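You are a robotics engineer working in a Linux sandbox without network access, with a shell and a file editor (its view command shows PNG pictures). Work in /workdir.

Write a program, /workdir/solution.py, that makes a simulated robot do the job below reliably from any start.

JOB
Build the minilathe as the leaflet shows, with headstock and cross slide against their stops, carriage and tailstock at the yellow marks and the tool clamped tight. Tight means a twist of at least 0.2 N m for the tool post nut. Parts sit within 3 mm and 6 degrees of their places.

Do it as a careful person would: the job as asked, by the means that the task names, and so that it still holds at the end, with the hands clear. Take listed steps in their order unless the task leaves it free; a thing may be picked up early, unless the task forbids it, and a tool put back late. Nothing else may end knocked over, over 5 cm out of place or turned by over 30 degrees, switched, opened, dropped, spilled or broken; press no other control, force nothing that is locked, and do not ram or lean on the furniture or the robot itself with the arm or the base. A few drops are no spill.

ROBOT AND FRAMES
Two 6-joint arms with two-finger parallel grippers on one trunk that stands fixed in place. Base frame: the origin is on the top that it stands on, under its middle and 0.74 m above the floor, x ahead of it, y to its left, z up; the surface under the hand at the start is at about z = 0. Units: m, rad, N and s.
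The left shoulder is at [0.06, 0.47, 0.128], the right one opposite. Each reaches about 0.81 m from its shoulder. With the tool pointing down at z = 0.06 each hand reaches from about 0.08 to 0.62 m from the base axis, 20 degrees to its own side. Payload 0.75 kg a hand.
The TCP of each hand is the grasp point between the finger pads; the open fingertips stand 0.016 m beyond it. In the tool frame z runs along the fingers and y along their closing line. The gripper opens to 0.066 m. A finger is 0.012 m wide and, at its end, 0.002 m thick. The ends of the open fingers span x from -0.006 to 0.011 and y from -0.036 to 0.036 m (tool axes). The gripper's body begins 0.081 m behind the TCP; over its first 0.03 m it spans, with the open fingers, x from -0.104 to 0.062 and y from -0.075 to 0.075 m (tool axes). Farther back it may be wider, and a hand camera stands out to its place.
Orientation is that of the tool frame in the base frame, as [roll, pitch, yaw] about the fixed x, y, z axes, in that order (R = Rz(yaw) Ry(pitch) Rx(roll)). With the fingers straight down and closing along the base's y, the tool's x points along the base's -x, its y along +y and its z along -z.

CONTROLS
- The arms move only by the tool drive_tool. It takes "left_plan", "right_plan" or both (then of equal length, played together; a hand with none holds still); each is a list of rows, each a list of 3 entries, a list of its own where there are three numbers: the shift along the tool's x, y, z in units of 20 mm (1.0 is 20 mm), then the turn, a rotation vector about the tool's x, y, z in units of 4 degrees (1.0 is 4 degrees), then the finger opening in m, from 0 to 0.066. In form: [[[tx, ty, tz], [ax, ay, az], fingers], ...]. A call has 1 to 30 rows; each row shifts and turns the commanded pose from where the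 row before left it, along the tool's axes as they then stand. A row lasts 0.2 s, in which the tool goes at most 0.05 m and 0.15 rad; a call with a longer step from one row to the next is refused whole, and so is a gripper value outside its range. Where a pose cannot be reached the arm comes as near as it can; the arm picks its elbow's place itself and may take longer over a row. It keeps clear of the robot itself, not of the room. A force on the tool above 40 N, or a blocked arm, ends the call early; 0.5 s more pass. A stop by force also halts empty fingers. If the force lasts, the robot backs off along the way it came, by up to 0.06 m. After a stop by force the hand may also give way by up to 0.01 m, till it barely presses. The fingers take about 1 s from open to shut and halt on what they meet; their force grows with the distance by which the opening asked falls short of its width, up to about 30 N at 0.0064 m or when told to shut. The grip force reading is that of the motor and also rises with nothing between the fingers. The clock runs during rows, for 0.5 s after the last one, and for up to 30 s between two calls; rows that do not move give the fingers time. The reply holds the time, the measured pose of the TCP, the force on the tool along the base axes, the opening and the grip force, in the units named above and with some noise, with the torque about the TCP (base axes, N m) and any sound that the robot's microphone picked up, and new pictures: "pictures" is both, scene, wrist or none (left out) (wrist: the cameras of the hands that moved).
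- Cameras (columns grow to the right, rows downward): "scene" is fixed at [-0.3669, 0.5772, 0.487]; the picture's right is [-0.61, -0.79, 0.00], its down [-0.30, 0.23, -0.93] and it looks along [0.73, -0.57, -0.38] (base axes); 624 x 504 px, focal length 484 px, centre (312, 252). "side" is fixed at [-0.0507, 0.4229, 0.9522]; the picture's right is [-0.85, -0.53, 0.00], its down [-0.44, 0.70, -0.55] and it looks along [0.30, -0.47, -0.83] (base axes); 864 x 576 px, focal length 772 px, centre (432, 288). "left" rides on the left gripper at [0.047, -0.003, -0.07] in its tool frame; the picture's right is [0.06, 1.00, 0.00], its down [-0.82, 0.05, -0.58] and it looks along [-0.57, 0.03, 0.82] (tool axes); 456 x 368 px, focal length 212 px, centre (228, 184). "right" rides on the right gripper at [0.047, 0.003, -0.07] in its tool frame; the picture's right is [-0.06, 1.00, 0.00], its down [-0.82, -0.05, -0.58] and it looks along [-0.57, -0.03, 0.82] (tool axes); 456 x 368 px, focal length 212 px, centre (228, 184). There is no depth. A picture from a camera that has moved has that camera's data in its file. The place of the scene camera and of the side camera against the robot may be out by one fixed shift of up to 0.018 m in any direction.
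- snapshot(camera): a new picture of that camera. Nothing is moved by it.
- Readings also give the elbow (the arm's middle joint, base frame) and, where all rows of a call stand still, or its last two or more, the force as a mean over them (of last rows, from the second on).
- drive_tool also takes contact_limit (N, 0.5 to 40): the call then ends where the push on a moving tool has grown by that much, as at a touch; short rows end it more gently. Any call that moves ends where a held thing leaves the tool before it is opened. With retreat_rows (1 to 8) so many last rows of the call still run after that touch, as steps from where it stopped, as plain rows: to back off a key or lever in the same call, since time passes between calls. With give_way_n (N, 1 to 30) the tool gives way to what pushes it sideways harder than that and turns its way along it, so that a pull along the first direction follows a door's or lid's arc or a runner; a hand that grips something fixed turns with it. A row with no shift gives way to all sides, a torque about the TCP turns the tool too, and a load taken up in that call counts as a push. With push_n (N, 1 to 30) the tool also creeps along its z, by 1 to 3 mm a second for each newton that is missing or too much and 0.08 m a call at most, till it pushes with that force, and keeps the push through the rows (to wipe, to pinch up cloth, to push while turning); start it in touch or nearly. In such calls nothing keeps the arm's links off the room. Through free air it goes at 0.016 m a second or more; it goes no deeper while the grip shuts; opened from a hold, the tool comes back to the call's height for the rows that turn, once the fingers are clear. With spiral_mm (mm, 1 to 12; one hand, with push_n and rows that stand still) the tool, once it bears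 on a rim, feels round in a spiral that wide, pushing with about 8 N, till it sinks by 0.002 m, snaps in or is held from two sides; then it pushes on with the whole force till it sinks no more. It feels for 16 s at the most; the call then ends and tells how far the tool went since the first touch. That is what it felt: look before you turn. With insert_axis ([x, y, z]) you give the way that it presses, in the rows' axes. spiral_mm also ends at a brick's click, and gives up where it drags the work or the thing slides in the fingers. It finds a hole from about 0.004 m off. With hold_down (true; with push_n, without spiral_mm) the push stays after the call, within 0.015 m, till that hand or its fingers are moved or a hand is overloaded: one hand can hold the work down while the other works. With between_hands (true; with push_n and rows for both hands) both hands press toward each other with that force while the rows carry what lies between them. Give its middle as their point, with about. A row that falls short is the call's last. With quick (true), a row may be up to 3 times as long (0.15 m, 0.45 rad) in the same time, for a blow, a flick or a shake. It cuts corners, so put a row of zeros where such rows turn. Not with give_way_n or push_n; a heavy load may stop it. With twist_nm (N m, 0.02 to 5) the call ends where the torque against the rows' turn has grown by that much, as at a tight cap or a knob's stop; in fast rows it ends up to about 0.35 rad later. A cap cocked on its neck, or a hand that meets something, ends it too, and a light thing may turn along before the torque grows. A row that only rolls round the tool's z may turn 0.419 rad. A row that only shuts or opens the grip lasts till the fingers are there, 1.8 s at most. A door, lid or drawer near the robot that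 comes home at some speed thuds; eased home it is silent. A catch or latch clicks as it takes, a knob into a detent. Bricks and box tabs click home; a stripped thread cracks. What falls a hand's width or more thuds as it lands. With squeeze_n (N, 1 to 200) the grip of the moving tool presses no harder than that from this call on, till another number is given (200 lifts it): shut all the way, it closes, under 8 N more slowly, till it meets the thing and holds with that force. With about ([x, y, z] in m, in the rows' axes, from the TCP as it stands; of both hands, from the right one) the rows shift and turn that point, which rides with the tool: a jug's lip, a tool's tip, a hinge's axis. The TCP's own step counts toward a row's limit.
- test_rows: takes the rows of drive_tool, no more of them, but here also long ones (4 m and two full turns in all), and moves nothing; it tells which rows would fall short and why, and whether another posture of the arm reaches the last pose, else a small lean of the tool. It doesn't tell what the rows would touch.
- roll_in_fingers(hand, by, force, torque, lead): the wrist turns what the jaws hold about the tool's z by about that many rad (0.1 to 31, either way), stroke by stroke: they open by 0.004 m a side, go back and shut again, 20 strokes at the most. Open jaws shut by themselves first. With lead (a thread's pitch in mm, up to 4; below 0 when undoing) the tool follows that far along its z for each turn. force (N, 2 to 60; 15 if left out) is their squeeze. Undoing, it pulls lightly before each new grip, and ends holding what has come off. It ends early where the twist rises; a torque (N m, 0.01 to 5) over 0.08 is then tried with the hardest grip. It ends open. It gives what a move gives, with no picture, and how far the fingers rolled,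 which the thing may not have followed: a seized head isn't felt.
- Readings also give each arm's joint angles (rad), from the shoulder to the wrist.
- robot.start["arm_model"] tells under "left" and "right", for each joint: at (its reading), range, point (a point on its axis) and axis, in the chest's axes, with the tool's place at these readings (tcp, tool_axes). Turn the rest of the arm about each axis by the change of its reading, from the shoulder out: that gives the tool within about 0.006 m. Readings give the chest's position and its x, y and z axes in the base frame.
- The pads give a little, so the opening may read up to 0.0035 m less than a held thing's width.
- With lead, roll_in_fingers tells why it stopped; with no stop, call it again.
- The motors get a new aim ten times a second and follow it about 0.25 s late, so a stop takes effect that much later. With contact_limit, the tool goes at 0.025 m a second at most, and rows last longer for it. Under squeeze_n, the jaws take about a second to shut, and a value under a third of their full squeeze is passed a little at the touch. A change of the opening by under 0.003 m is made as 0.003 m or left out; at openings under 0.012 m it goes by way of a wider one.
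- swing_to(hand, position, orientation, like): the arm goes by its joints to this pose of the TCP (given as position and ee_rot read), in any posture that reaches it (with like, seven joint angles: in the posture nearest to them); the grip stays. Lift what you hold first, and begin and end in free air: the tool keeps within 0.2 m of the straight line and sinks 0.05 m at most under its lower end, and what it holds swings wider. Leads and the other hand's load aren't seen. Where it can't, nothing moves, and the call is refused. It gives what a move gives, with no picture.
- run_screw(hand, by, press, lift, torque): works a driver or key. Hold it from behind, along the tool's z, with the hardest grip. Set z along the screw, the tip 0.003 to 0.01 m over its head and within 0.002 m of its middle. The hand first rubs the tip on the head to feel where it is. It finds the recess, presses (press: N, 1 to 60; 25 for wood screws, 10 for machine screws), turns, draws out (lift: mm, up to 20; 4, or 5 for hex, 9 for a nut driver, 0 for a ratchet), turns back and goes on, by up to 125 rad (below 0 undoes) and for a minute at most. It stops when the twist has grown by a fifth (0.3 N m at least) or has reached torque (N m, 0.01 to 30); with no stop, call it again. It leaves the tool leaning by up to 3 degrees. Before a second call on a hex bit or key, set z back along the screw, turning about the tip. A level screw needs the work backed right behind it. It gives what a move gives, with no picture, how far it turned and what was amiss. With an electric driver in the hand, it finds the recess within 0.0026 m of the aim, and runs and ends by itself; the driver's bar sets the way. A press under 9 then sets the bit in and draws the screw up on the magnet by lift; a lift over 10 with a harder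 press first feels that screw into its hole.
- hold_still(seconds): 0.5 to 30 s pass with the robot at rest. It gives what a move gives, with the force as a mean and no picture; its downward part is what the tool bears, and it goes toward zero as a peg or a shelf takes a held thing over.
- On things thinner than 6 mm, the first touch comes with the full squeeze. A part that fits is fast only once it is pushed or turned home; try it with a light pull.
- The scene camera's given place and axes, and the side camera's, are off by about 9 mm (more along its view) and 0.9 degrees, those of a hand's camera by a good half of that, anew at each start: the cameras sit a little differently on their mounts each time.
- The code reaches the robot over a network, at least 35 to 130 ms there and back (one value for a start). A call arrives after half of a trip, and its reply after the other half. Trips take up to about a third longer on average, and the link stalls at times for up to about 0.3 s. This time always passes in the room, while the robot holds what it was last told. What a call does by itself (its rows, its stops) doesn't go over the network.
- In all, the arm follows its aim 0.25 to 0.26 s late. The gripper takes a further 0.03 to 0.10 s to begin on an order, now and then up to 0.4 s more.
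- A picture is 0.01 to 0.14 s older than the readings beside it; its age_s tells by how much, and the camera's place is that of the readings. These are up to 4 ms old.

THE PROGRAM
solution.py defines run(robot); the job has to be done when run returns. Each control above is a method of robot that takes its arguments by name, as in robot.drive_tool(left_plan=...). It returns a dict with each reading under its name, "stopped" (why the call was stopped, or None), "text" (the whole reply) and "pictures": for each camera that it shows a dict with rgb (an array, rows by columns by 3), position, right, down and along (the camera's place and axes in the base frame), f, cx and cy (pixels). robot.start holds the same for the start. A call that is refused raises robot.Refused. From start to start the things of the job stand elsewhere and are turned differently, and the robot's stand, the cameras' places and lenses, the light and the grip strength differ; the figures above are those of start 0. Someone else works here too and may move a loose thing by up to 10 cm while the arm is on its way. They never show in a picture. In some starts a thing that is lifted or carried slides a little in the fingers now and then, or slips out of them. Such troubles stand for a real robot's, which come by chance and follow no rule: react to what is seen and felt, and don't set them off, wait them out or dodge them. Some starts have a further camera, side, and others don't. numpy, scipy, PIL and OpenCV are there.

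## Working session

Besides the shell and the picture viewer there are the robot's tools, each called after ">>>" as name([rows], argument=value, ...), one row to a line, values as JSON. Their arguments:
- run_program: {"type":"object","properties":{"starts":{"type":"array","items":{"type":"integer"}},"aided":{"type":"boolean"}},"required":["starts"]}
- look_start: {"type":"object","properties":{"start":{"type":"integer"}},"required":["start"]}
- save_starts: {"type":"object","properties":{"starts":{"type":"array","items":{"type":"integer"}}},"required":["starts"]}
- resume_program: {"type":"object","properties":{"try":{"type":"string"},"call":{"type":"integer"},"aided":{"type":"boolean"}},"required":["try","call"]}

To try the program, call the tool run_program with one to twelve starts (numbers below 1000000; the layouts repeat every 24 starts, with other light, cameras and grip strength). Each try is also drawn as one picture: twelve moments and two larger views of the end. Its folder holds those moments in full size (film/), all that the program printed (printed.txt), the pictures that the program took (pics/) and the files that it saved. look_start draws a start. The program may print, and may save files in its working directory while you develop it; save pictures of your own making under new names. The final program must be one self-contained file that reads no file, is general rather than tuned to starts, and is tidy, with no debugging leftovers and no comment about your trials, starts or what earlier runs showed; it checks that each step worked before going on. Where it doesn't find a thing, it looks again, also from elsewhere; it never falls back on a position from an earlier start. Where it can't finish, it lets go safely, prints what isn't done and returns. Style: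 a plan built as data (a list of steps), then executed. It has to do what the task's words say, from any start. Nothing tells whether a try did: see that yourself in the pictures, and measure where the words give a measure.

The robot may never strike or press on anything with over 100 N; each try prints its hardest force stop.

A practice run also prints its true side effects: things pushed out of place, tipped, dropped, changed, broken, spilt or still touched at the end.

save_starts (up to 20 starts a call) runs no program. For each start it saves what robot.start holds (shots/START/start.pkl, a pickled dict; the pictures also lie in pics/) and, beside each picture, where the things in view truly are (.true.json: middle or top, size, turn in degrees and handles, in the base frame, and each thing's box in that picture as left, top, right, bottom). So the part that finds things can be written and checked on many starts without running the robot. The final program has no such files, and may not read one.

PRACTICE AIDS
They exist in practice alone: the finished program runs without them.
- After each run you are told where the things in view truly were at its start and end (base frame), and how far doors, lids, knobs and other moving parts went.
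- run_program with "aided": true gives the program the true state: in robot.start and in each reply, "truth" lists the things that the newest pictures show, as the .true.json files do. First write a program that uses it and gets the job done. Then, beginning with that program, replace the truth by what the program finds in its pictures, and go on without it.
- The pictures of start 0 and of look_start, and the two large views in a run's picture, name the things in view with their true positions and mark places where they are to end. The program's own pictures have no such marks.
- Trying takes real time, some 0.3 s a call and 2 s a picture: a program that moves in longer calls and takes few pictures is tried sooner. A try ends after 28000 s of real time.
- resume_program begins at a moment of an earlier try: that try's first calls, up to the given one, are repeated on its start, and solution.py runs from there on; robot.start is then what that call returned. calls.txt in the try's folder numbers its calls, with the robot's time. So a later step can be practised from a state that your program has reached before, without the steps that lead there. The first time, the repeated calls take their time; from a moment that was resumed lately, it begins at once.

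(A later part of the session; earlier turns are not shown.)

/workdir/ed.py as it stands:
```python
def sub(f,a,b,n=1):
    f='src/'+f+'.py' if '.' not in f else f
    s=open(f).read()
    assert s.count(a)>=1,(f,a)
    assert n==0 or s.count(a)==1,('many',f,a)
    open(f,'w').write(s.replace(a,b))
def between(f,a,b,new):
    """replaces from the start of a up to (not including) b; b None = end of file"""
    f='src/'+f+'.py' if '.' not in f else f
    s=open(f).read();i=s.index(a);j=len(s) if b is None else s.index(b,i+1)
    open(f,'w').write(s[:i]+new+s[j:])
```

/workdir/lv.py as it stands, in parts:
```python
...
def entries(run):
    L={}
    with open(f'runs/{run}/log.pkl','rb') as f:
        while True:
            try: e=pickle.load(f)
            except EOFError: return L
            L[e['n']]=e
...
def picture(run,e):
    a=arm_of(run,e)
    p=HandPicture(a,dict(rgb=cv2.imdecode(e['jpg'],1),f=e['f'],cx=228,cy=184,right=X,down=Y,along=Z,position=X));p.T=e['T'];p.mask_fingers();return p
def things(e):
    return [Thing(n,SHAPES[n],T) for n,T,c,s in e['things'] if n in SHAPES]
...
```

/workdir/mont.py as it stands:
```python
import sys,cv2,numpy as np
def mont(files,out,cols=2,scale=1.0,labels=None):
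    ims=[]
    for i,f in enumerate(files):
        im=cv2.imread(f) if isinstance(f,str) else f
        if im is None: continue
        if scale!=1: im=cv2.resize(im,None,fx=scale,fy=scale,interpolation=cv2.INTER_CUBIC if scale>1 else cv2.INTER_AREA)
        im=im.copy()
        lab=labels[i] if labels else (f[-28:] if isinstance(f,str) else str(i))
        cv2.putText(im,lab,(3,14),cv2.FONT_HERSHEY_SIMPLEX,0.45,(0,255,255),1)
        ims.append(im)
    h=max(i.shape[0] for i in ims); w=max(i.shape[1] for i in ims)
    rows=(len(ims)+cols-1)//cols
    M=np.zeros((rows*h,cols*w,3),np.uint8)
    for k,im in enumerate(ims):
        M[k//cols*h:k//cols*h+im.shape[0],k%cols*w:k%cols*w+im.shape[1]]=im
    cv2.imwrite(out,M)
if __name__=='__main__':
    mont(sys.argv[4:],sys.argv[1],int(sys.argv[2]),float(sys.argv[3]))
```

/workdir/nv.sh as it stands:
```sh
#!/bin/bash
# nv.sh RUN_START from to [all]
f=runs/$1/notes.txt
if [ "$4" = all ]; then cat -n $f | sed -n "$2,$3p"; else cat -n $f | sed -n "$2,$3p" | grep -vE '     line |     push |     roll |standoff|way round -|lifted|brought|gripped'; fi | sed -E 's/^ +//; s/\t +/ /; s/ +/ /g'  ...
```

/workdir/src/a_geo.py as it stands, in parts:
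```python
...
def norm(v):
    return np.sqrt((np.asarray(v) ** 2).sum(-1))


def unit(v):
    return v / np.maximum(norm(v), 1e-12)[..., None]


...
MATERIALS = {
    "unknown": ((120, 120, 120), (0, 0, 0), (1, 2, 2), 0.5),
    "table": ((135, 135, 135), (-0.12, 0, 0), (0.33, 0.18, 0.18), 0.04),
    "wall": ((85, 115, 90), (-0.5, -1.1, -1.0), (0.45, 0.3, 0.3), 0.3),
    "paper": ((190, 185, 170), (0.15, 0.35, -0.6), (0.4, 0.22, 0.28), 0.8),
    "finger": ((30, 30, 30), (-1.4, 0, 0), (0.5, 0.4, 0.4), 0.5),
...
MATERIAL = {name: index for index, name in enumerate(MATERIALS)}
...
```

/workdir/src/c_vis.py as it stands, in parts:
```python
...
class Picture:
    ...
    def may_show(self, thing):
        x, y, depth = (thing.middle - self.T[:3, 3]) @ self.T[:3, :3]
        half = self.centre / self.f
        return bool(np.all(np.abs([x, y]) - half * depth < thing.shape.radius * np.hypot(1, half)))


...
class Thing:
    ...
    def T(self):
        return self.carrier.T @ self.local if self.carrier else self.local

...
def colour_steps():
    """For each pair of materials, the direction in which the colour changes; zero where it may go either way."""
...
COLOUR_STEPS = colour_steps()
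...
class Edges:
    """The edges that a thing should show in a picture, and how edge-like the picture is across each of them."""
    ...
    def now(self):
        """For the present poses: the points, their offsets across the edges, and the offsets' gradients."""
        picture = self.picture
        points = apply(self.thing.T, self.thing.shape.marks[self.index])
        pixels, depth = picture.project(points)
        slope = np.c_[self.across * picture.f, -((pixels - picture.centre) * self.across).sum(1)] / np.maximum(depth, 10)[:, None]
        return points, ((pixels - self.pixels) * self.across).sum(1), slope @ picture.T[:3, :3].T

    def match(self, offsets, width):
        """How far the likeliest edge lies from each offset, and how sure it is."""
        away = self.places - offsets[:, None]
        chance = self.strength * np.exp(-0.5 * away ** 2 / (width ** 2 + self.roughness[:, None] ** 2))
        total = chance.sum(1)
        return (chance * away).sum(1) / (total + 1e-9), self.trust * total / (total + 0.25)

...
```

View /workdir/v/a.png

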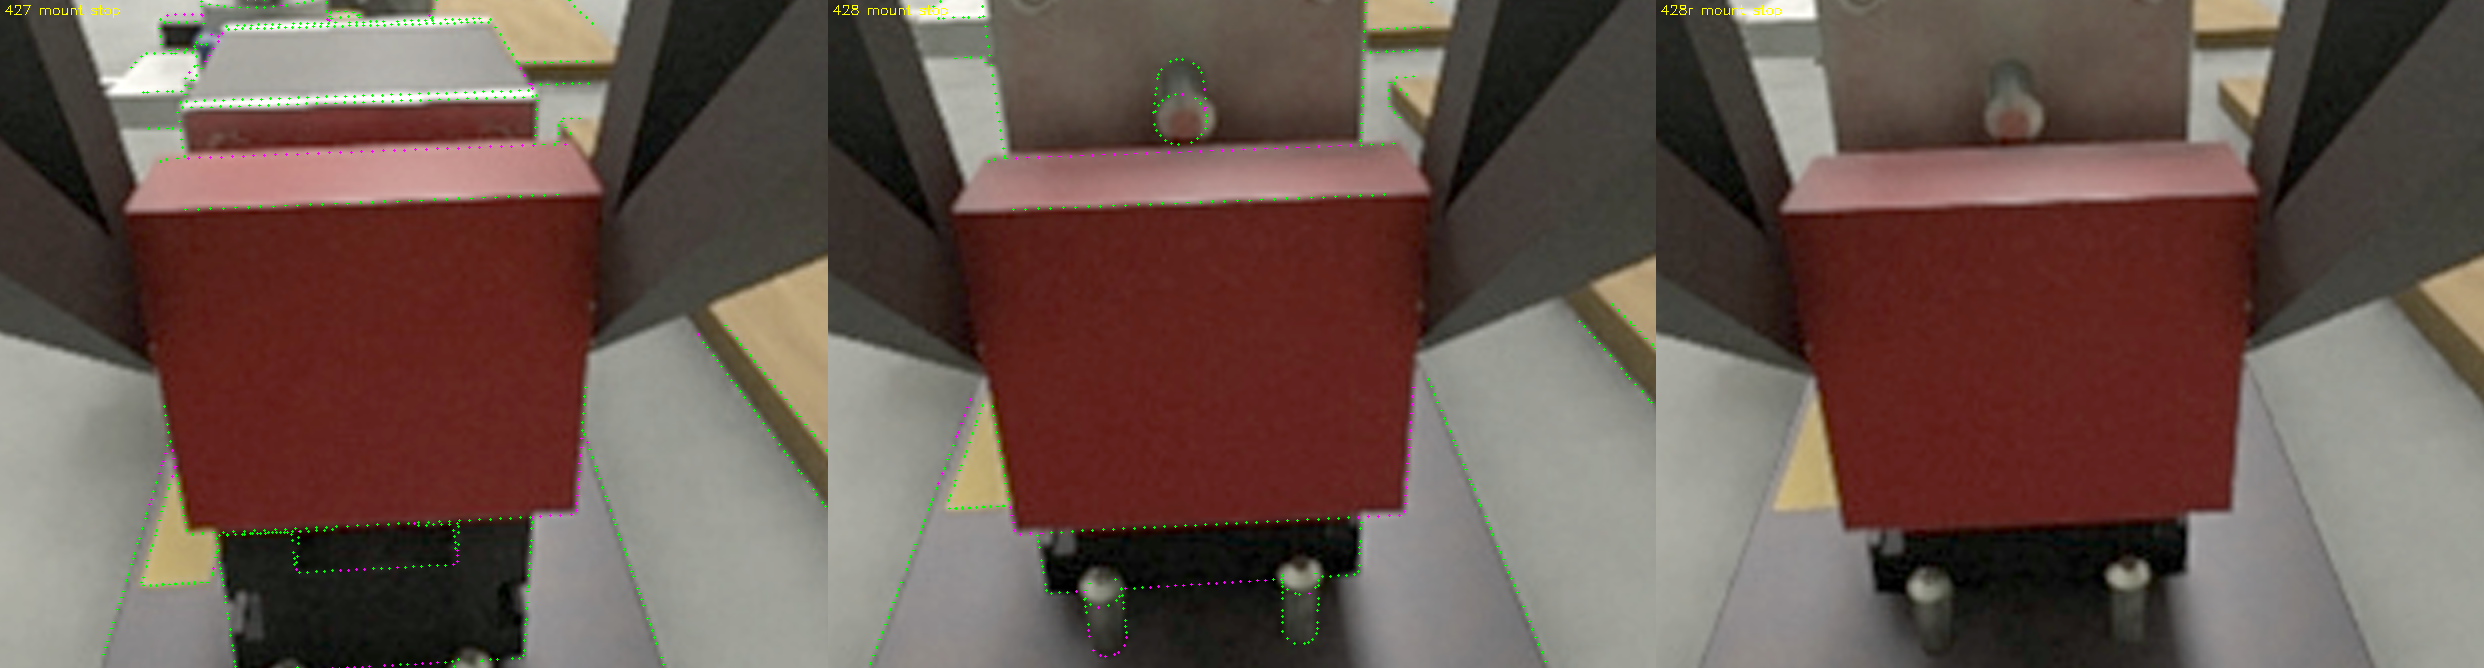

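```bash
cd /workdir; for s in 85 95 94 89; do echo == $s; n=$(grep -n 'STEP stop' runs/032_start$s/notes.txt | head -1 | cut -d: -f1); W=150 ./nv.sh 032_start$s $n $((n+34)) all | grep -v '  File' | cut -c1-150 | grep -v '^[0-9]*\s*\(~\|\^\|self\.\|rig\.\|return\|raise\|build\)' | head -30; done; grep -n -A14 '^MATERIALS' src/a_geo.py
```

```text
== 85
368 1465 c596 p390 STEP stop
369 1465 c596 p390 plan stop right cost 17.4 rest 0 w 14 tilt 5 30
370 1480 c599 p391 standoff right [ 0.37 0.39 0.73 0.9 -1. -2.12] 0.97/77
371 1487 c605 p396 gripped [-0.82 -0.26 -0.39 -0.28 -0.01 -0.04] 0.97/103 width 12.9 13.6
372 1490 c607 p397 lifted [ 2.76 -0.57 0.28 -0.27 -1.18 -0.7 ] 0.99/55 trim [ 0.06 0.04 -0.03 -0.1 -0.11 0.15]
373 1490 c607 p397 plan stop right cost 13.8 rest 0 w 13 tilt 6 30
374 1497 c608 p398 brought [-1.28 -1.09 0.63 -0.23 0.37 0.07] 0.99/59 slip [-0.08 -0.06 -0.05 0.1 -0.06 0.12]
375 1504 c614 p404 down [ 0.06 -0.38 -0.67 -0.08 0.1 0.02]
376 1508 c618 p405 lies [-0.22 -1.28 -1.57 -1.08 -0.41 -0.18] 0.97/74
377 1508 c618 p405 STEP stop
378 1508 c618 p405 plan stop right cost 4.8 drop 0 w 46 tilt 15 15
379 1518 c620 p406 standoff right [ 0.23 0.64 1.39 -0.74 -0.12 -0.19] 0.91/75
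380 1523 c624 p409 gripped [-1.25 1.29 0.11 -0.23 -0.17 -0.51] 0.94/82 width 44.8 45.6
381 1526 c626 p410 lifted [ 1.5 0.17 -0.07 0.03 0.31 -0.14] 0.98/88 trim [ 0. 0.12 -0.18 -0.01 0.13 0.02]
382 1526 c626 p410 plan stop right cost 7.3 drop 0 w 45 tilt 15 15
383 1536 c628 p411 brought [ 0.34 0.76 0.83 0.21 -0.64 0.14] 0.78/87 slip [-0.12 -0.35 -0.01 0.44 -0.16 -0.16]
384 1538 c629 p412 line 16.6 [ 0.25 -0.71 0. ] 0.1 0.75/87 0.80/185
385 1540 c630 p413 line 5.4 [-0.48 1.2 -0. ] 0.4 0.77/87 0.79/140
386 1541 c631 p414 line 1.1 [0.58 0.21 0. ] 0.2 0.77/88 0.81/136
387 1542 c632 p415 push 2.6 -> 11.5 [ 0.43 -0.06 0. ] 0.3 0 bias [0. 0. 0.] onto [-0.04 0.01 -0. ] 0.75/88 0.81/135
388 1544 c633 p416 push 1.5 -> 11.6 [ 0.54 -0.13 0. ] 0.2 1 bias [-0.13 -0.1 0. ] onto [-0.05 0.01 -0. ] 0.73/88 0.79/136
389 1546 c634 p417 push 2.5 -> 11.1 [ 0.71 0.55 -0. ] 0.2 2 bias [-0.31 -0.04 -0. ] onto [-0.1 0.06 -0. ] 0.73/88 0.80/132
390	Traceback (most recent call last):
391 File "solution.py", line 2941, in run_
394 File "solution.py", line 2912, in build_on
397 File "solution.py", line 2821, in build
400 File "solution.py", line 2749, in advance
== 95
362 1488 c594 p392 STEP stop
363 1488 c594 p392 plan stop right cost 3.9 drop 0 w 46 tilt 16 15
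364 1494 c596 p393 standoff right [ 2.36 1.09 0.13 -0.27 0.45 -0.13] 0.94/106
365 1501 c601 p397 gripped [-0.08 0.45 0.46 -0.04 0.18 0.01] 0.81/100 width 45.0 45.6
366 1504 c603 p398 lifted [-0.04 -0.4 -2.14 0.72 -0.03 0.37] 0.93/94 trim [ 0. 0.11 0.06 -0.05 -0.15 -0.09]
367 1504 c603 p398 plan stop right cost 3.1 drop 0 w 45 tilt 15 16
368 1514 c605 p399 brought [-0.43 0.36 0.26 -0.23 -0.13 0.36] 0.58/93 slip [-0.13 -0.4 -0.53 0.58 -0.12 -0.05]
369 1515 c606 p400 line 15.9 [-0.11 -0.13 0. ] 0.3 0.52/98 0.80/183
370 1517 c607 p401 line 5.0 [-0.32 0.52 -0. ] 0.1 0.49/97 0.73/152
371 1518 c608 p402 line 1.3 [-0.14 -0.59 0. ] 0.3 0.46/98 0.70/141
372	Traceback (most recent call last):
373 File "solution.py", line 2941, in run_
376 File "solution.py", line 2912, in build_on
379 File "solution.py", line 2821, in build
382 File "solution.py", line 2749, in advance
385 File "solution.py", line 2444, in mount
386 if not self.push_in(arm, step, onto, end) and not step.has_entered(part, onto, step.hold):
388 File "solution.py", line 2417, in push_in
391 File "solution.py", line 2035, in shift_to
394 File "solution.py", line 1937, in drive
== 94
371 1524 c574 p406 STEP stop
372 1524 c574 p406 plan stop right cost 7.1 drop 0 w 46 tilt 45 45
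373 1538 c577 p407 standoff right [-4.1 0.03 2.96 0.31 -0.56 -0.22] 0.96/105
374 1545 c583 p412 gripped [-0.26 -0.6 -0.04 -0.07 -0.02 0.18] 0.70/135 width 44.8 45.6
375 1548 c585 p413 lifted [ 0.25 0.4 -0.22 0.23 0.73 -0.36] 0.68/105 trim [ 0. 0. -0. 0.04 -0.06 0.09]
376 1548 c585 p413 plan stop right cost 2.4 drop 0 w 45 tilt 45 44
377 1554 c586 p414 brought [ 1.04 -0.34 -0.3 -0.97 -0.39 -0.42] 0.58/110 slip [-0.04 -0.29 -0.26 0.72 -0.18 -0.04]
378 1555 c587 p415 line 15.6 [1.09 0.6 0. ] 0.7 0.54/111 0.72/270
379 1557 c588 p416 line 5.1 [-0.12 0.84 0. ] 1.0 0.54/111 0.69/252
380 1558 c589 p417 line 1.3 [0.06 0.33 0. ] 1.7 0.59/111 0.65/248
381 1559 c590 p418 line 2.1 [1.15 0.51 0. ] 1.2 0.70/110 0.65/254
382 1560 c591 p419 line 1.7 [-0.33 -0.32 -0. ] 0.6 0.77/110 0.61/246
383 1562 c592 p420 push 3.2 -> 10.0 [-0.15 -0.52 -0. ] 0.6 0 bias [0. 0. 0.] onto [-0.05 0. 0. ] 0.74/110 0.56/228
384 1563 c593 p421 push 1.5 -> 8.4 [-0.23 0.33 0. ] 0.3 0 bias [-0.09 0.13 0. ] onto [-0.12 -0.03 0. ] 0.72/110 0.50/224
385 1570 c594 p422 push 7.6 -> 1.4 [-0.05 0.66 0. ] 0.2 0 bias [-0.07 0.34 0. ] onto [-0.23 -0.04 0. ] 0.68/129 0.48/183
386 1578 c595 p423 push 2.2 -> 0.1 [-0.42 0.4 0. ] 0.5 0 bias [-0.21 0.36 0. ] onto [-0.34 -0.07 0. ] 0.55/129 0.46/182
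387 1591 c599 p424 lost stop 0.34/111
388	stop: the stop isn't where it was
389 1591 c599 p424 MISSED [('stop', inf)]
390 1615 c604 p427 STEP wheel
391 1615 c604 p427 plan wheel left cost 5.0 shaft 0 w 35 tilt 1 30
392	Traceback (most recent call last):
393 File "solution.py", line 2941, in run_
396 File "solution.py", line 2912, in build_on
399 File "solution.py", line 2821, in build
402 File "solution.py", line 2746, in advance
405 File "solution.py", line 2684, in pick_up
== 89
409 1608 c644 p434 STEP stop
410 1608 c644 p434 plan stop right cost 9.0 drop 0 w 46 tilt 45 45
411 1622 c647 p435 standoff right [ 0.42 -1.56 0.45 0.43 0.04 0.46] 0.99/110
412 1630 c653 p440 gripped [ 0.48 0.39 -0.31 -0.29 0.09 -0.3 ] 0.96/137 width 45.1 45.6
413 1632 c655 p441 lifted [ 0.38 2.85 -1.03 0.85 -0.19 0.37] 0.97/107 trim [-0.03 0.13 -0.01 0. 0.28 0. ]
414 1632 c655 p441 plan stop right cost 2.8 drop 0 w 45 tilt 45 45
415 1639 c656 p442 brought [-0.75 1.82 3.44 1.51 -0.14 0.39] 0.87/103 slip [ 0.02 0.09 -0.08 -0.57 0.17 -0.01]
416 1640 c657 p443 top [-0.71 1.83 3.15 1.64 -0.12 0.57] 0.87/103 0.88/241
417 1642 c658 p444 top [-0.47 1.56 2.22 1.21 0.04 0.36] 0.78/105 0.87/243
418 1643 c659 p445 line 16.8 [-1.65 0.38 -0. ] 0.7 0.63/106 0.83/260
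419 1645 c660 p446 line 4.7 [ 0.13 -0.05 0. ] 0.4 0.62/105 0.81/241
420 1646 c661 p447 line 2.1 [ 0.17 -0.17 0. ] 0.5 0.62/106 0.78/232
421 1648 c662 p448 push 3.6 -> 10.2 [ 0.33 -0.53 0. ] 0.1 0 bias [0. 0. 0.] onto [-0.02 0. -0. ] 0.58/106 0.78/226
422 1649 c663 p449 push 1.5 -> 9.1 [ 0.31 -0.76 0. ] 0.1 0 bias [ 0.12 -0.3 0. ] onto [-0.02 -0.09 0. ] 0.58/107 0.75/198
423 1650 c664 p450 push 6.2 -> 3.9 [-0.01 -1.08 0. ] 0.4 0 bias [ 0.07 -0.61 0. ] onto [ 0.01 -0.11 0. ] 0.67/106 0.76/176
424 1652 c665 p451 push 4.7 -> 1.4 [ 0.05 -0.81 0. ] 0.6 0 bias [ 0.06 -0.69 0. ] onto [-0. -0.13 0. ] 0.59/106 0.71/170
425 1653 c666 p452 push 2.2 -> 1.3 [ 0.08 -0.85 0. ] 1.0 1 bias [ 0.07 -0.75 0. ] onto [-0. -0.15 0. ] 0.62/106 0.71/170
426 1656 c667 p453 push 2.1 -> 1.5 [ 0.37 -1.1 0. ] 0.9 2 bias [ 0.19 -0.89 0. ] onto [-0.13 -0.16 0. ] 0.61/106 0.73/166
427	Traceback (most recent call last):
428 File "solution.py", line 2941, in run_
431 File "solution.py", line 2912, in build_on
434 File "solution.py", line 2821, in build
437 File "solution.py", line 2749, in advance
440 File "solution.py", line 2444, in mount
441 if not self.push_in(arm, step, onto, end) and not step.has_entered(part, onto, step.hold):
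443 File "solution.py", line 2414, in push_in
108:MATERIALS = {
109-    "unknown": ((120, 120, 120), (0, 0, 0), (1, 2, 2), 0.5),
110-    "table": ((135, 135, 135), (-0.12, 0, 0), (0.33, 0.18, 0.18), 0.04),
111-    "wall": ((85, 115, 90), (-0.5, -1.1, -1.0), (0.45, 0.3, 0.3), 0.3),
112-    "paper": ((190, 185, 170), (0.15, 0.35, -0.6), (0.4, 0.22, 0.28), 0.8),
113-    "finger": ((30, 30, 30), (-1.4, 0, 0), (0.5, 0.4, 0.4), 0.5),
114-    "wood": ((150, 112, 68), (-0.3, 1.5, -2.0), (0.4, 0.14, 0.17), 0.4),
115-    "metal": ((150, 150, 150), (-0.1, 0.25, -0.35), (0.45, 0.4, 0.5), 0.9),
116-    "black": ((42, 42, 46), (-1.1, 0.3, 0.25), (0.5, 0.35, 0.5), 0.85),
117-    "hole": ((15, 15, 15), (-1.8, 0.2, 0), (0.6, 0.6, 0.6), 0.9),
118-    "red": ((140, 22, 26), (-1.1, 3.3, -0.2), (0.5, 0.45, 0.7), 0.7),
119-    "blue": ((28, 68, 150), (-0.55, -2.1, 2.45), (0.45, 0.5, 0.35), 0.8),
120-    "yellow": ((200, 155, 35), (-0.35, 1.5, -2.9), (0.35, 0.2, 0.4), 0.9),
121-    "brass": ((160, 125, 45), (-0.6, 1.45, -2.6), (0.5, 0.4, 0.4), 0.9),
122-    "label": ((195, 205, 185), (0.2, -0.3, -0.55), (0.4, 0.35, 0.4), 0.9),
```

```bash
cd /workdir; cat > t80.py <<'EOF'
import sys; from lv import *
import src.c_vis as V, collections
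names=list(MATERIALS); colours=np.array([c for c,*_ in MATERIALS.values()],np.float32)
S0=V.COLOUR_STEPS.copy()
step=colours[None]-colours[:,None]; ch=step-step.mean(2,keepdims=True)
S2=unit(ch)*(norm(ch)>30)[...,None]
IDX=np.zeros_like(S0); IDX[...,0]=np.arange(len(names))[:,None]+1; IDX[...,1]=np.arange(len(names))[None]+1
mix=unit(unit(ch)+0.35*unit(step))*(norm(ch)>30)[...,None]
stat=collections.defaultdict(list)
for s in sys.argv[1:]:
    run='032_start'+s; L=entries(run)
    for n in sorted(L)[60::5]:
        e=L[n]
        if not e['tag'].startswith(('mount','take')): continue
        p=picture(run,e); th=[t for t in things(e) if p.may_show(t)]
        for t in th:
            if t.name in('leaflet',) or norm(t.middle-p.T[:3,3])>260: continue
            V.COLOUR_STEPS=IDX.astype(np.float32); E=Edges(p,t,th,3)
            if len(E)<5: continue
            ids=E.step[:,:2].astype(int)-1; out=[]
            for S in (S0,0*S0,S2,mix):
                V.COLOUR_STEPS=S.astype(np.float32); E=Edges(p,t,th,3); out.append(E.match(E.now()[1],0.7)[1]/E.trust/0.8)
            for (a,b),o in zip(ids,np.transpose(out)): stat[tuple(sorted((names[a],names[b])))].append(o)
for k,v in sorted(stat.items()):
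    if len(v)>150: v=np.array(v); print('%-20s'%'/'.join(k),len(v),'sure' if S0[names.index(k[0]),names.index(k[1])].any() else '    ',v.mean(0).round(2),'zero share',(v<0.2).mean(0).round(2))
EOF
time OMP_NUM_THREADS=1 python3 t80.py 83 86 94 89 95 85
```

```text
black/black          71800      [0.8 0.8 0.8 0.8] zero share [0.04 0.04 0.04 0.04]
black/blue           3138 sure [0.75 0.9  0.68 0.74] zero share [0.11 0.01 0.11 0.09]
black/brass          1242 sure [0.92 0.95 0.72 0.88] zero share [0.02 0.01 0.06 0.01]
black/hole           4342      [0.86 0.86 0.86 0.86] zero share [0.02 0.02 0.02 0.02]
black/label          10309 sure [0.96 0.97 0.97 0.97] zero share [0. 0. 0. 0.]
black/metal          48240 sure [0.85 0.93 0.93 0.93] zero share [0.09 0.02 0.02 0.02]
black/red            4292 sure [0.55 0.85 0.59 0.56] zero share [0.32 0.02 0.27 0.3 ]
black/table          33488 sure [0.9  0.93 0.93 0.93] zero share [0.04 0.01 0.01 0.01]
black/unknown        321      [0.88 0.88 0.88 0.88] zero share [0.07 0.07 0.07 0.07]
black/wood           3275 sure [0.77 0.89 0.64 0.75] zero share [0.14 0.01 0.05 0.09]
black/yellow         11254 sure [0.95 0.95 0.86 0.92] zero share [0.   0.   0.01 0.  ]
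blue/blue            6724      [0.86 0.86 0.86 0.86] zero share [0.02 0.02 0.02 0.02]
blue/hole            734 sure [0.78 0.91 0.76 0.82] zero share [0.13 0.02 0.07 0.04]
blue/metal           6704 sure [0.89 0.93 0.59 0.82] zero share [0.04 0.01 0.15 0.04]
blue/table           1978 sure [0.82 0.91 0.74 0.84] zero share [0.07 0.01 0.05 0.03]
blue/wood            554 sure [0.86 0.93 0.88 0.89] zero share [0.02 0.01 0.01 0.  ]
brass/brass          1002      [0.78 0.78 0.78 0.78] zero share [0.04 0.04 0.04 0.04]
brass/metal          1964      [0.83 0.83 0.53 0.61] zero share [0.03 0.03 0.17 0.1 ]
brass/table          851 sure [0.62 0.83 0.53 0.6 ] zero share [0.17 0.02 0.19 0.12]
brass/wood           163      [0.74 0.74 0.74 0.74] zero share [0.04 0.04 0.04 0.04]
hole/metal           2939 sure [0.84 0.88 0.88 0.88] zero share [0.07 0.03 0.03 0.03]
hole/red             1001 sure [0.71 0.83 0.54 0.68] zero share [0.14 0.04 0.29 0.13]
label/metal          224      [0.86 0.86 0.86 0.86] zero share [0.04 0.04 0.04 0.04]
metal/metal          40413      [0.85 0.85 0.85 0.85] zero share [0.03 0.03 0.03 0.03]
metal/paper          203      [0.85 0.85 0.85 0.85] zero share [0.01 0.01 0.01 0.01]
metal/red            2420 sure [0.73 0.87 0.41 0.7 ] zero share [0.16 0.02 0.41 0.09]
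metal/table          22683      [0.82 0.82 0.82 0.82] zero share [0.05 0.05 0.05 0.05]
metal/unknown        632      [0.91 0.91 0.91 0.91] zero share [0.01 0.01 0.01 0.01]
metal/wood           6603      [0.83 0.83 0.37 0.56] zero share [0.04 0.04 0.38 0.19]
metal/yellow         246      [0.91 0.91 0.76 0.82] zero share [0.02 0.02 0.02 0.01]
red/red              6946      [0.85 0.85 0.85 0.85] zero share [0.04 0.04 0.04 0.04]
red/table            5828 sure [0.91 0.96 0.75 0.91] zero share [0.04 0.   0.08 0.01]
red/wood             2175 sure [0.92 0.95 0.7  0.89] zero share [0.03 0.   0.11 0.01]
table/wood           17591 sure [0.7  0.77 0.55 0.67] zero share [0.08 0.04 0.1  0.05]
wood/wood            8389      [0.91 0.91 0.91 0.91] zero share [0.02 0.02 0.02 0.02]
real	1m16.434s
user	1m15.940s
sys	0m0.358s
```

```bash
cd /workdir; python3 - <<'EOF'
from ed import *
between('c_vis','def colour_steps():','COLOUR_STEPS = colour_steps()','''def colour_steps():
    """For each pair of materials, the direction in which the colour changes; zero where a gleam may turn it round."""
    colours = np.array([colour for colour, *_ in MATERIALS.values()], np.float32)
    step = colours[None] - colours[:, None]
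    sure = norm(step) > 60
    unsure = {"unknown": MATERIALS, "metal": set(MATERIALS) - {"black", "hole", "finger", "blue"}, "red": ("black", "hole")}
    for a, others in unsure.items():
        for b in others:
            sure[MATERIAL[a], MATERIAL[b]] = sure[MATERIAL[b], MATERIAL[a]] = False
    return unit(step) * sure[..., None]


''')
EOF
sed -n 98,112p src/c_vis.py; W=150 ./nv.sh 032_start94 286 330 all | cut -c1-150; W=150 ./nv.sh 032_start89 345 372 all | cut -c1-150;  W=150 ./nv.sh 032_start82 340 362 all | cut -c1-150
```

```text
    unsure = {"unknown": MATERIALS, "metal": set(MATERIALS) - {"black", "hole", "finger", "blue"}, "red": ("black", "hole")}
    for a, others in unsure.items():
        for b in others:
            sure[MATERIAL[a], MATERIAL[b]] = sure[MATERIAL[b], MATERIAL[a]] = False
    return unit(step) * sure[..., None]


COLOUR_STEPS = colour_steps()
MODEL_ERROR = 0.2


class Edges:
    """The edges that a thing should show in a picture, and how edge-like the picture is across each of them."""

    STEP = 0.5
286 1142 c452 p308 gripped [ 1.17 -0.03 0.48 0.55 -0.3 0.46] 0.74/90 width 24.5 25.4
287 1147 c456 p309 released -0.8 [-0.07 0.07 -0. ] 0.2 0.92/66 home [ 0.37 -0.82 0. ]
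288 1147 c456 p309 STEP tailstock
289 1147 c456 p309 plan tailstock right cost 9.8 mark 0 w 44 odd tilt 13 15
290 1155 c458 p310 standoff right [-1.06 -2.68 1.51 -1. 0.92 -3.81] 0.91/272
291 1157 c459 p311 lost tailstock 0.27/271
292	tailstock: the tailstock isn't where it was
293 1159 c460 p312 MISSED [('tailstock', inf)]
294 1180 c465 p315 way round -20.0
295 1180 c465 p318 refit tailstock 261 810
296 1180 c465 p318 STEP tailstock
297 1180 c465 p318 plan tailstock right cost 8.0 mark 0 w 44 tilt 1 0
298 1198 c468 p319 standoff right [-0.47 1.26 2.84 -0.06 0.13 -0.1 ] 0.88/340
299 1200 c469 p320 lost tailstock 0.21/325
300	tailstock: the tailstock isn't where it was
301 1202 c470 p321 MISSED [('tailstock', inf)]
302 1227 c475 p325 way round -29.0
303 1227 c475 p328 refit tailstock 253 930
304 1227 c475 p328 STEP tailstock
305 1227 c475 p328 plan tailstock right cost 12.7 mark 0 w 44 tilt 1 0
306 1244 c478 p329 standoff right [-0.17 -0.21 2.09 -0.19 0.05 0.31] 0.87/340
307 1246 c479 p330 lost tailstock 0.21/325
308	tailstock: the tailstock isn't where it was
309 1249 c480 p331 MISSED [('tailstock', inf)]
310 1273 c485 p335 way round -28.3
311 1273 c485 p338 refit tailstock 260 912
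312 1273 c485 p338 STEP tailstock
313 1273 c485 p338 plan tailstock right cost 16.9 mark 0 w 44 tilt 1 0
314 1291 c488 p339 standoff right [-0.99 0.8 2.27 -0.1 0.28 -0.08] 0.87/338
315 1292 c489 p340 lost tailstock 0.19/324
316	tailstock: the tailstock isn't where it was
317 1295 c490 p341 MISSED [('tailstock', inf)]
318 1320 c495 p345 way round -26.0
319 1320 c495 p348 refit tailstock 251 914
320 1320 c495 p348 STEP tailstock
321 1320 c495 p348 plan tailstock right cost 20.3 mark 0 w 44 tilt 1 0
322 1338 c498 p349 standoff right [-0.41 2.2 2.01 -0.04 0.1 0.01] 0.87/341
323 1340 c499 p350 lost tailstock 0.20/326
324	tailstock: the tailstock isn't where it was
325 1343 c500 p351 MISSED [('tailstock', inf)]
326 1368 c505 p355 way round -33.5
327 1368 c505 p358 refit tailstock 264 928
328 1368 c505 p358 STEP tailstock
329 1368 c505 p358 plan tailstock right cost 19.3 rest 0 w 44 tilt 59 60
330 1379 c507 p359 standoff right [-0.75 1.44 0.04 -0.64 0.37 -0.75] 0.89/311
345 1388 c565 p367 released -0.6 [ 0.01 -0.13 0. ] 0.2 0.93/62 home [ 0.16 -0.68 -0. ]
346 1388 c565 p367 STEP tailstock
347 1388 c565 p367 plan tailstock right cost 10.0 mark 0 w 44 odd tilt 14 15
348 1403 c568 p368 standoff right [ 2.64 -1.92 1.1 0.31 0.15 -0.11] 0.93/279
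349 1404 c569 p369 lost tailstock 0.24/246
350	tailstock: the tailstock isn't where it was
351 1407 c570 p370 MISSED [('tailstock', inf)]
352 1422 c574 p373 way round -44.1
353 1422 c574 p376 refit tailstock 305 809
354 1422 c574 p376 STEP tailstock
355 1422 c574 p376 plan tailstock right cost 10.4 mark 0 w 44 odd tilt 30 30
356 1434 c576 p377 standoff right [ 0.58 -1.01 1.03 -0.13 -0.02 0.17] 0.95/344
357 1437 c578 p379 lost tailstock 0.13/347
358	tailstock: the tailstock isn't where it was
359 1440 c579 p380 MISSED [('tailstock', inf)]
360 1455 c584 p384 way round -46.0
361 1455 c584 p387 refit tailstock 331 872
362 1455 c584 p387 STEP tailstock
363 1455 c584 p387 plan tailstock right cost 13.1 mark 0 w 44 odd tilt 15 15
364 1469 c586 p388 standoff right [-0.66 -0.89 -0.65 -1.07 0.57 0.14] 0.96/266
365 1471 c587 p389 lost tailstock 0.30/249
366	tailstock: the tailstock isn't where it was
367 1473 c588 p390 MISSED [('tailstock', inf)]
368 1489 c592 p393 way round -37.8
369 1489 c592 p396 refit tailstock 316 929
370 1489 c592 p396 STEP tailstock
371 1489 c592 p396 plan tailstock right cost 13.6 mark 0 w 44 odd tilt 30 30
372 1501 c594 p397 standoff right [-0.79 -0.56 0.1 0.02 0.32 0.02] 0.96/323
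340 1522 c568 p372 steered [-1.03 0.88 -0.02]
341 1523 c569 p373 steered [-1.04 0.93 -0.02]
342 1528 c573 p374 released -1.0 [ 0.08 0.01 -0. ] 0.0 0.84/66 home [-1.29 0.85 -0.03]
343 1528 c573 p374 STEP tailstock
344 1528 c573 p374 plan tailstock right cost 4.2 mark 0 w 45 tilt 16 15
345 1540 c576 p375 standoff right [-6.11 -2.21 0.07 0.57 -0.21 0.14] 0.88/273
346 1554 c587 p386 off 0 [-0.63 2.96 3.91 -0.72 -0.37 0.09]
347	tailstock: the fingers don't get round the tailstock
348 1557 c588 p387 STEP tailstock
349 1557 c588 p387 plan tailstock right cost 8.1 mark 0 w 45 tilt 15 15
350 1559 c589 p388 standoff right [-3.39 0.46 -2.23 0.37 0.73 1.07] 0.88/291
351 1571 c598 p397 off 0 [-0.17 3.9 4.01 -0.51 -0.44 0.28]
352	tailstock: the fingers don't get round the tailstock
353 1573 c599 p398 STEP tailstock
354 1573 c599 p398 plan tailstock right cost 11.0 rest 0 w 45 tilt 0 0
355 1583 c601 p399 standoff right [-3.52 -0.01 0.82 -0.08 0.37 0.87] 0.91/271
356 1589 c605 p402 gripped [ 0.54 -0.93 0.81 0.16 0.01 -0.07] 0.87/268 width 45.8 45.4
357 1592 c607 p403 lifted [-0.65 0.47 -3. 0.19 -0.2 -0.05] 0.84/240 trim [ 0. 0.16 -0.02 0. 0.08 -0.05]
358 1592 c607 p403 plan tailstock right cost 10.2 rest 0 w 46 tilt 1 1
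359 1598 c608 p404 brought [-0.75 10.17 4.31 0.16 0.04 -0.16] 0.81/239 slip [ 0.08 0.1 0.1 -0.12 0.08 -0. ]
360	Traceback (most recent call last):
361 File "solution.py", line 2941, in run_
362 build_on(rig)
```

```bash
cd /workdir; python3 lv.py 032_start94 319 320 321 -S 1.4 -c 3; cp v/a.png v/a1.png; python3 lv.py 032_start89 377 378 379 -S 1.4 -c 3; cp v/a.png v/a2.png;  python3 lv.py 032_start82 380 384 386 -S 1.4 -c 3; python3 -c "
import cv2,numpy as np
cv2.imwrite('v/a.png',np.vstack([cv2.imread(f) for f in ('v/a1.png','v/a2.png','v/a.png')]))"
```

```text
(no output)
```

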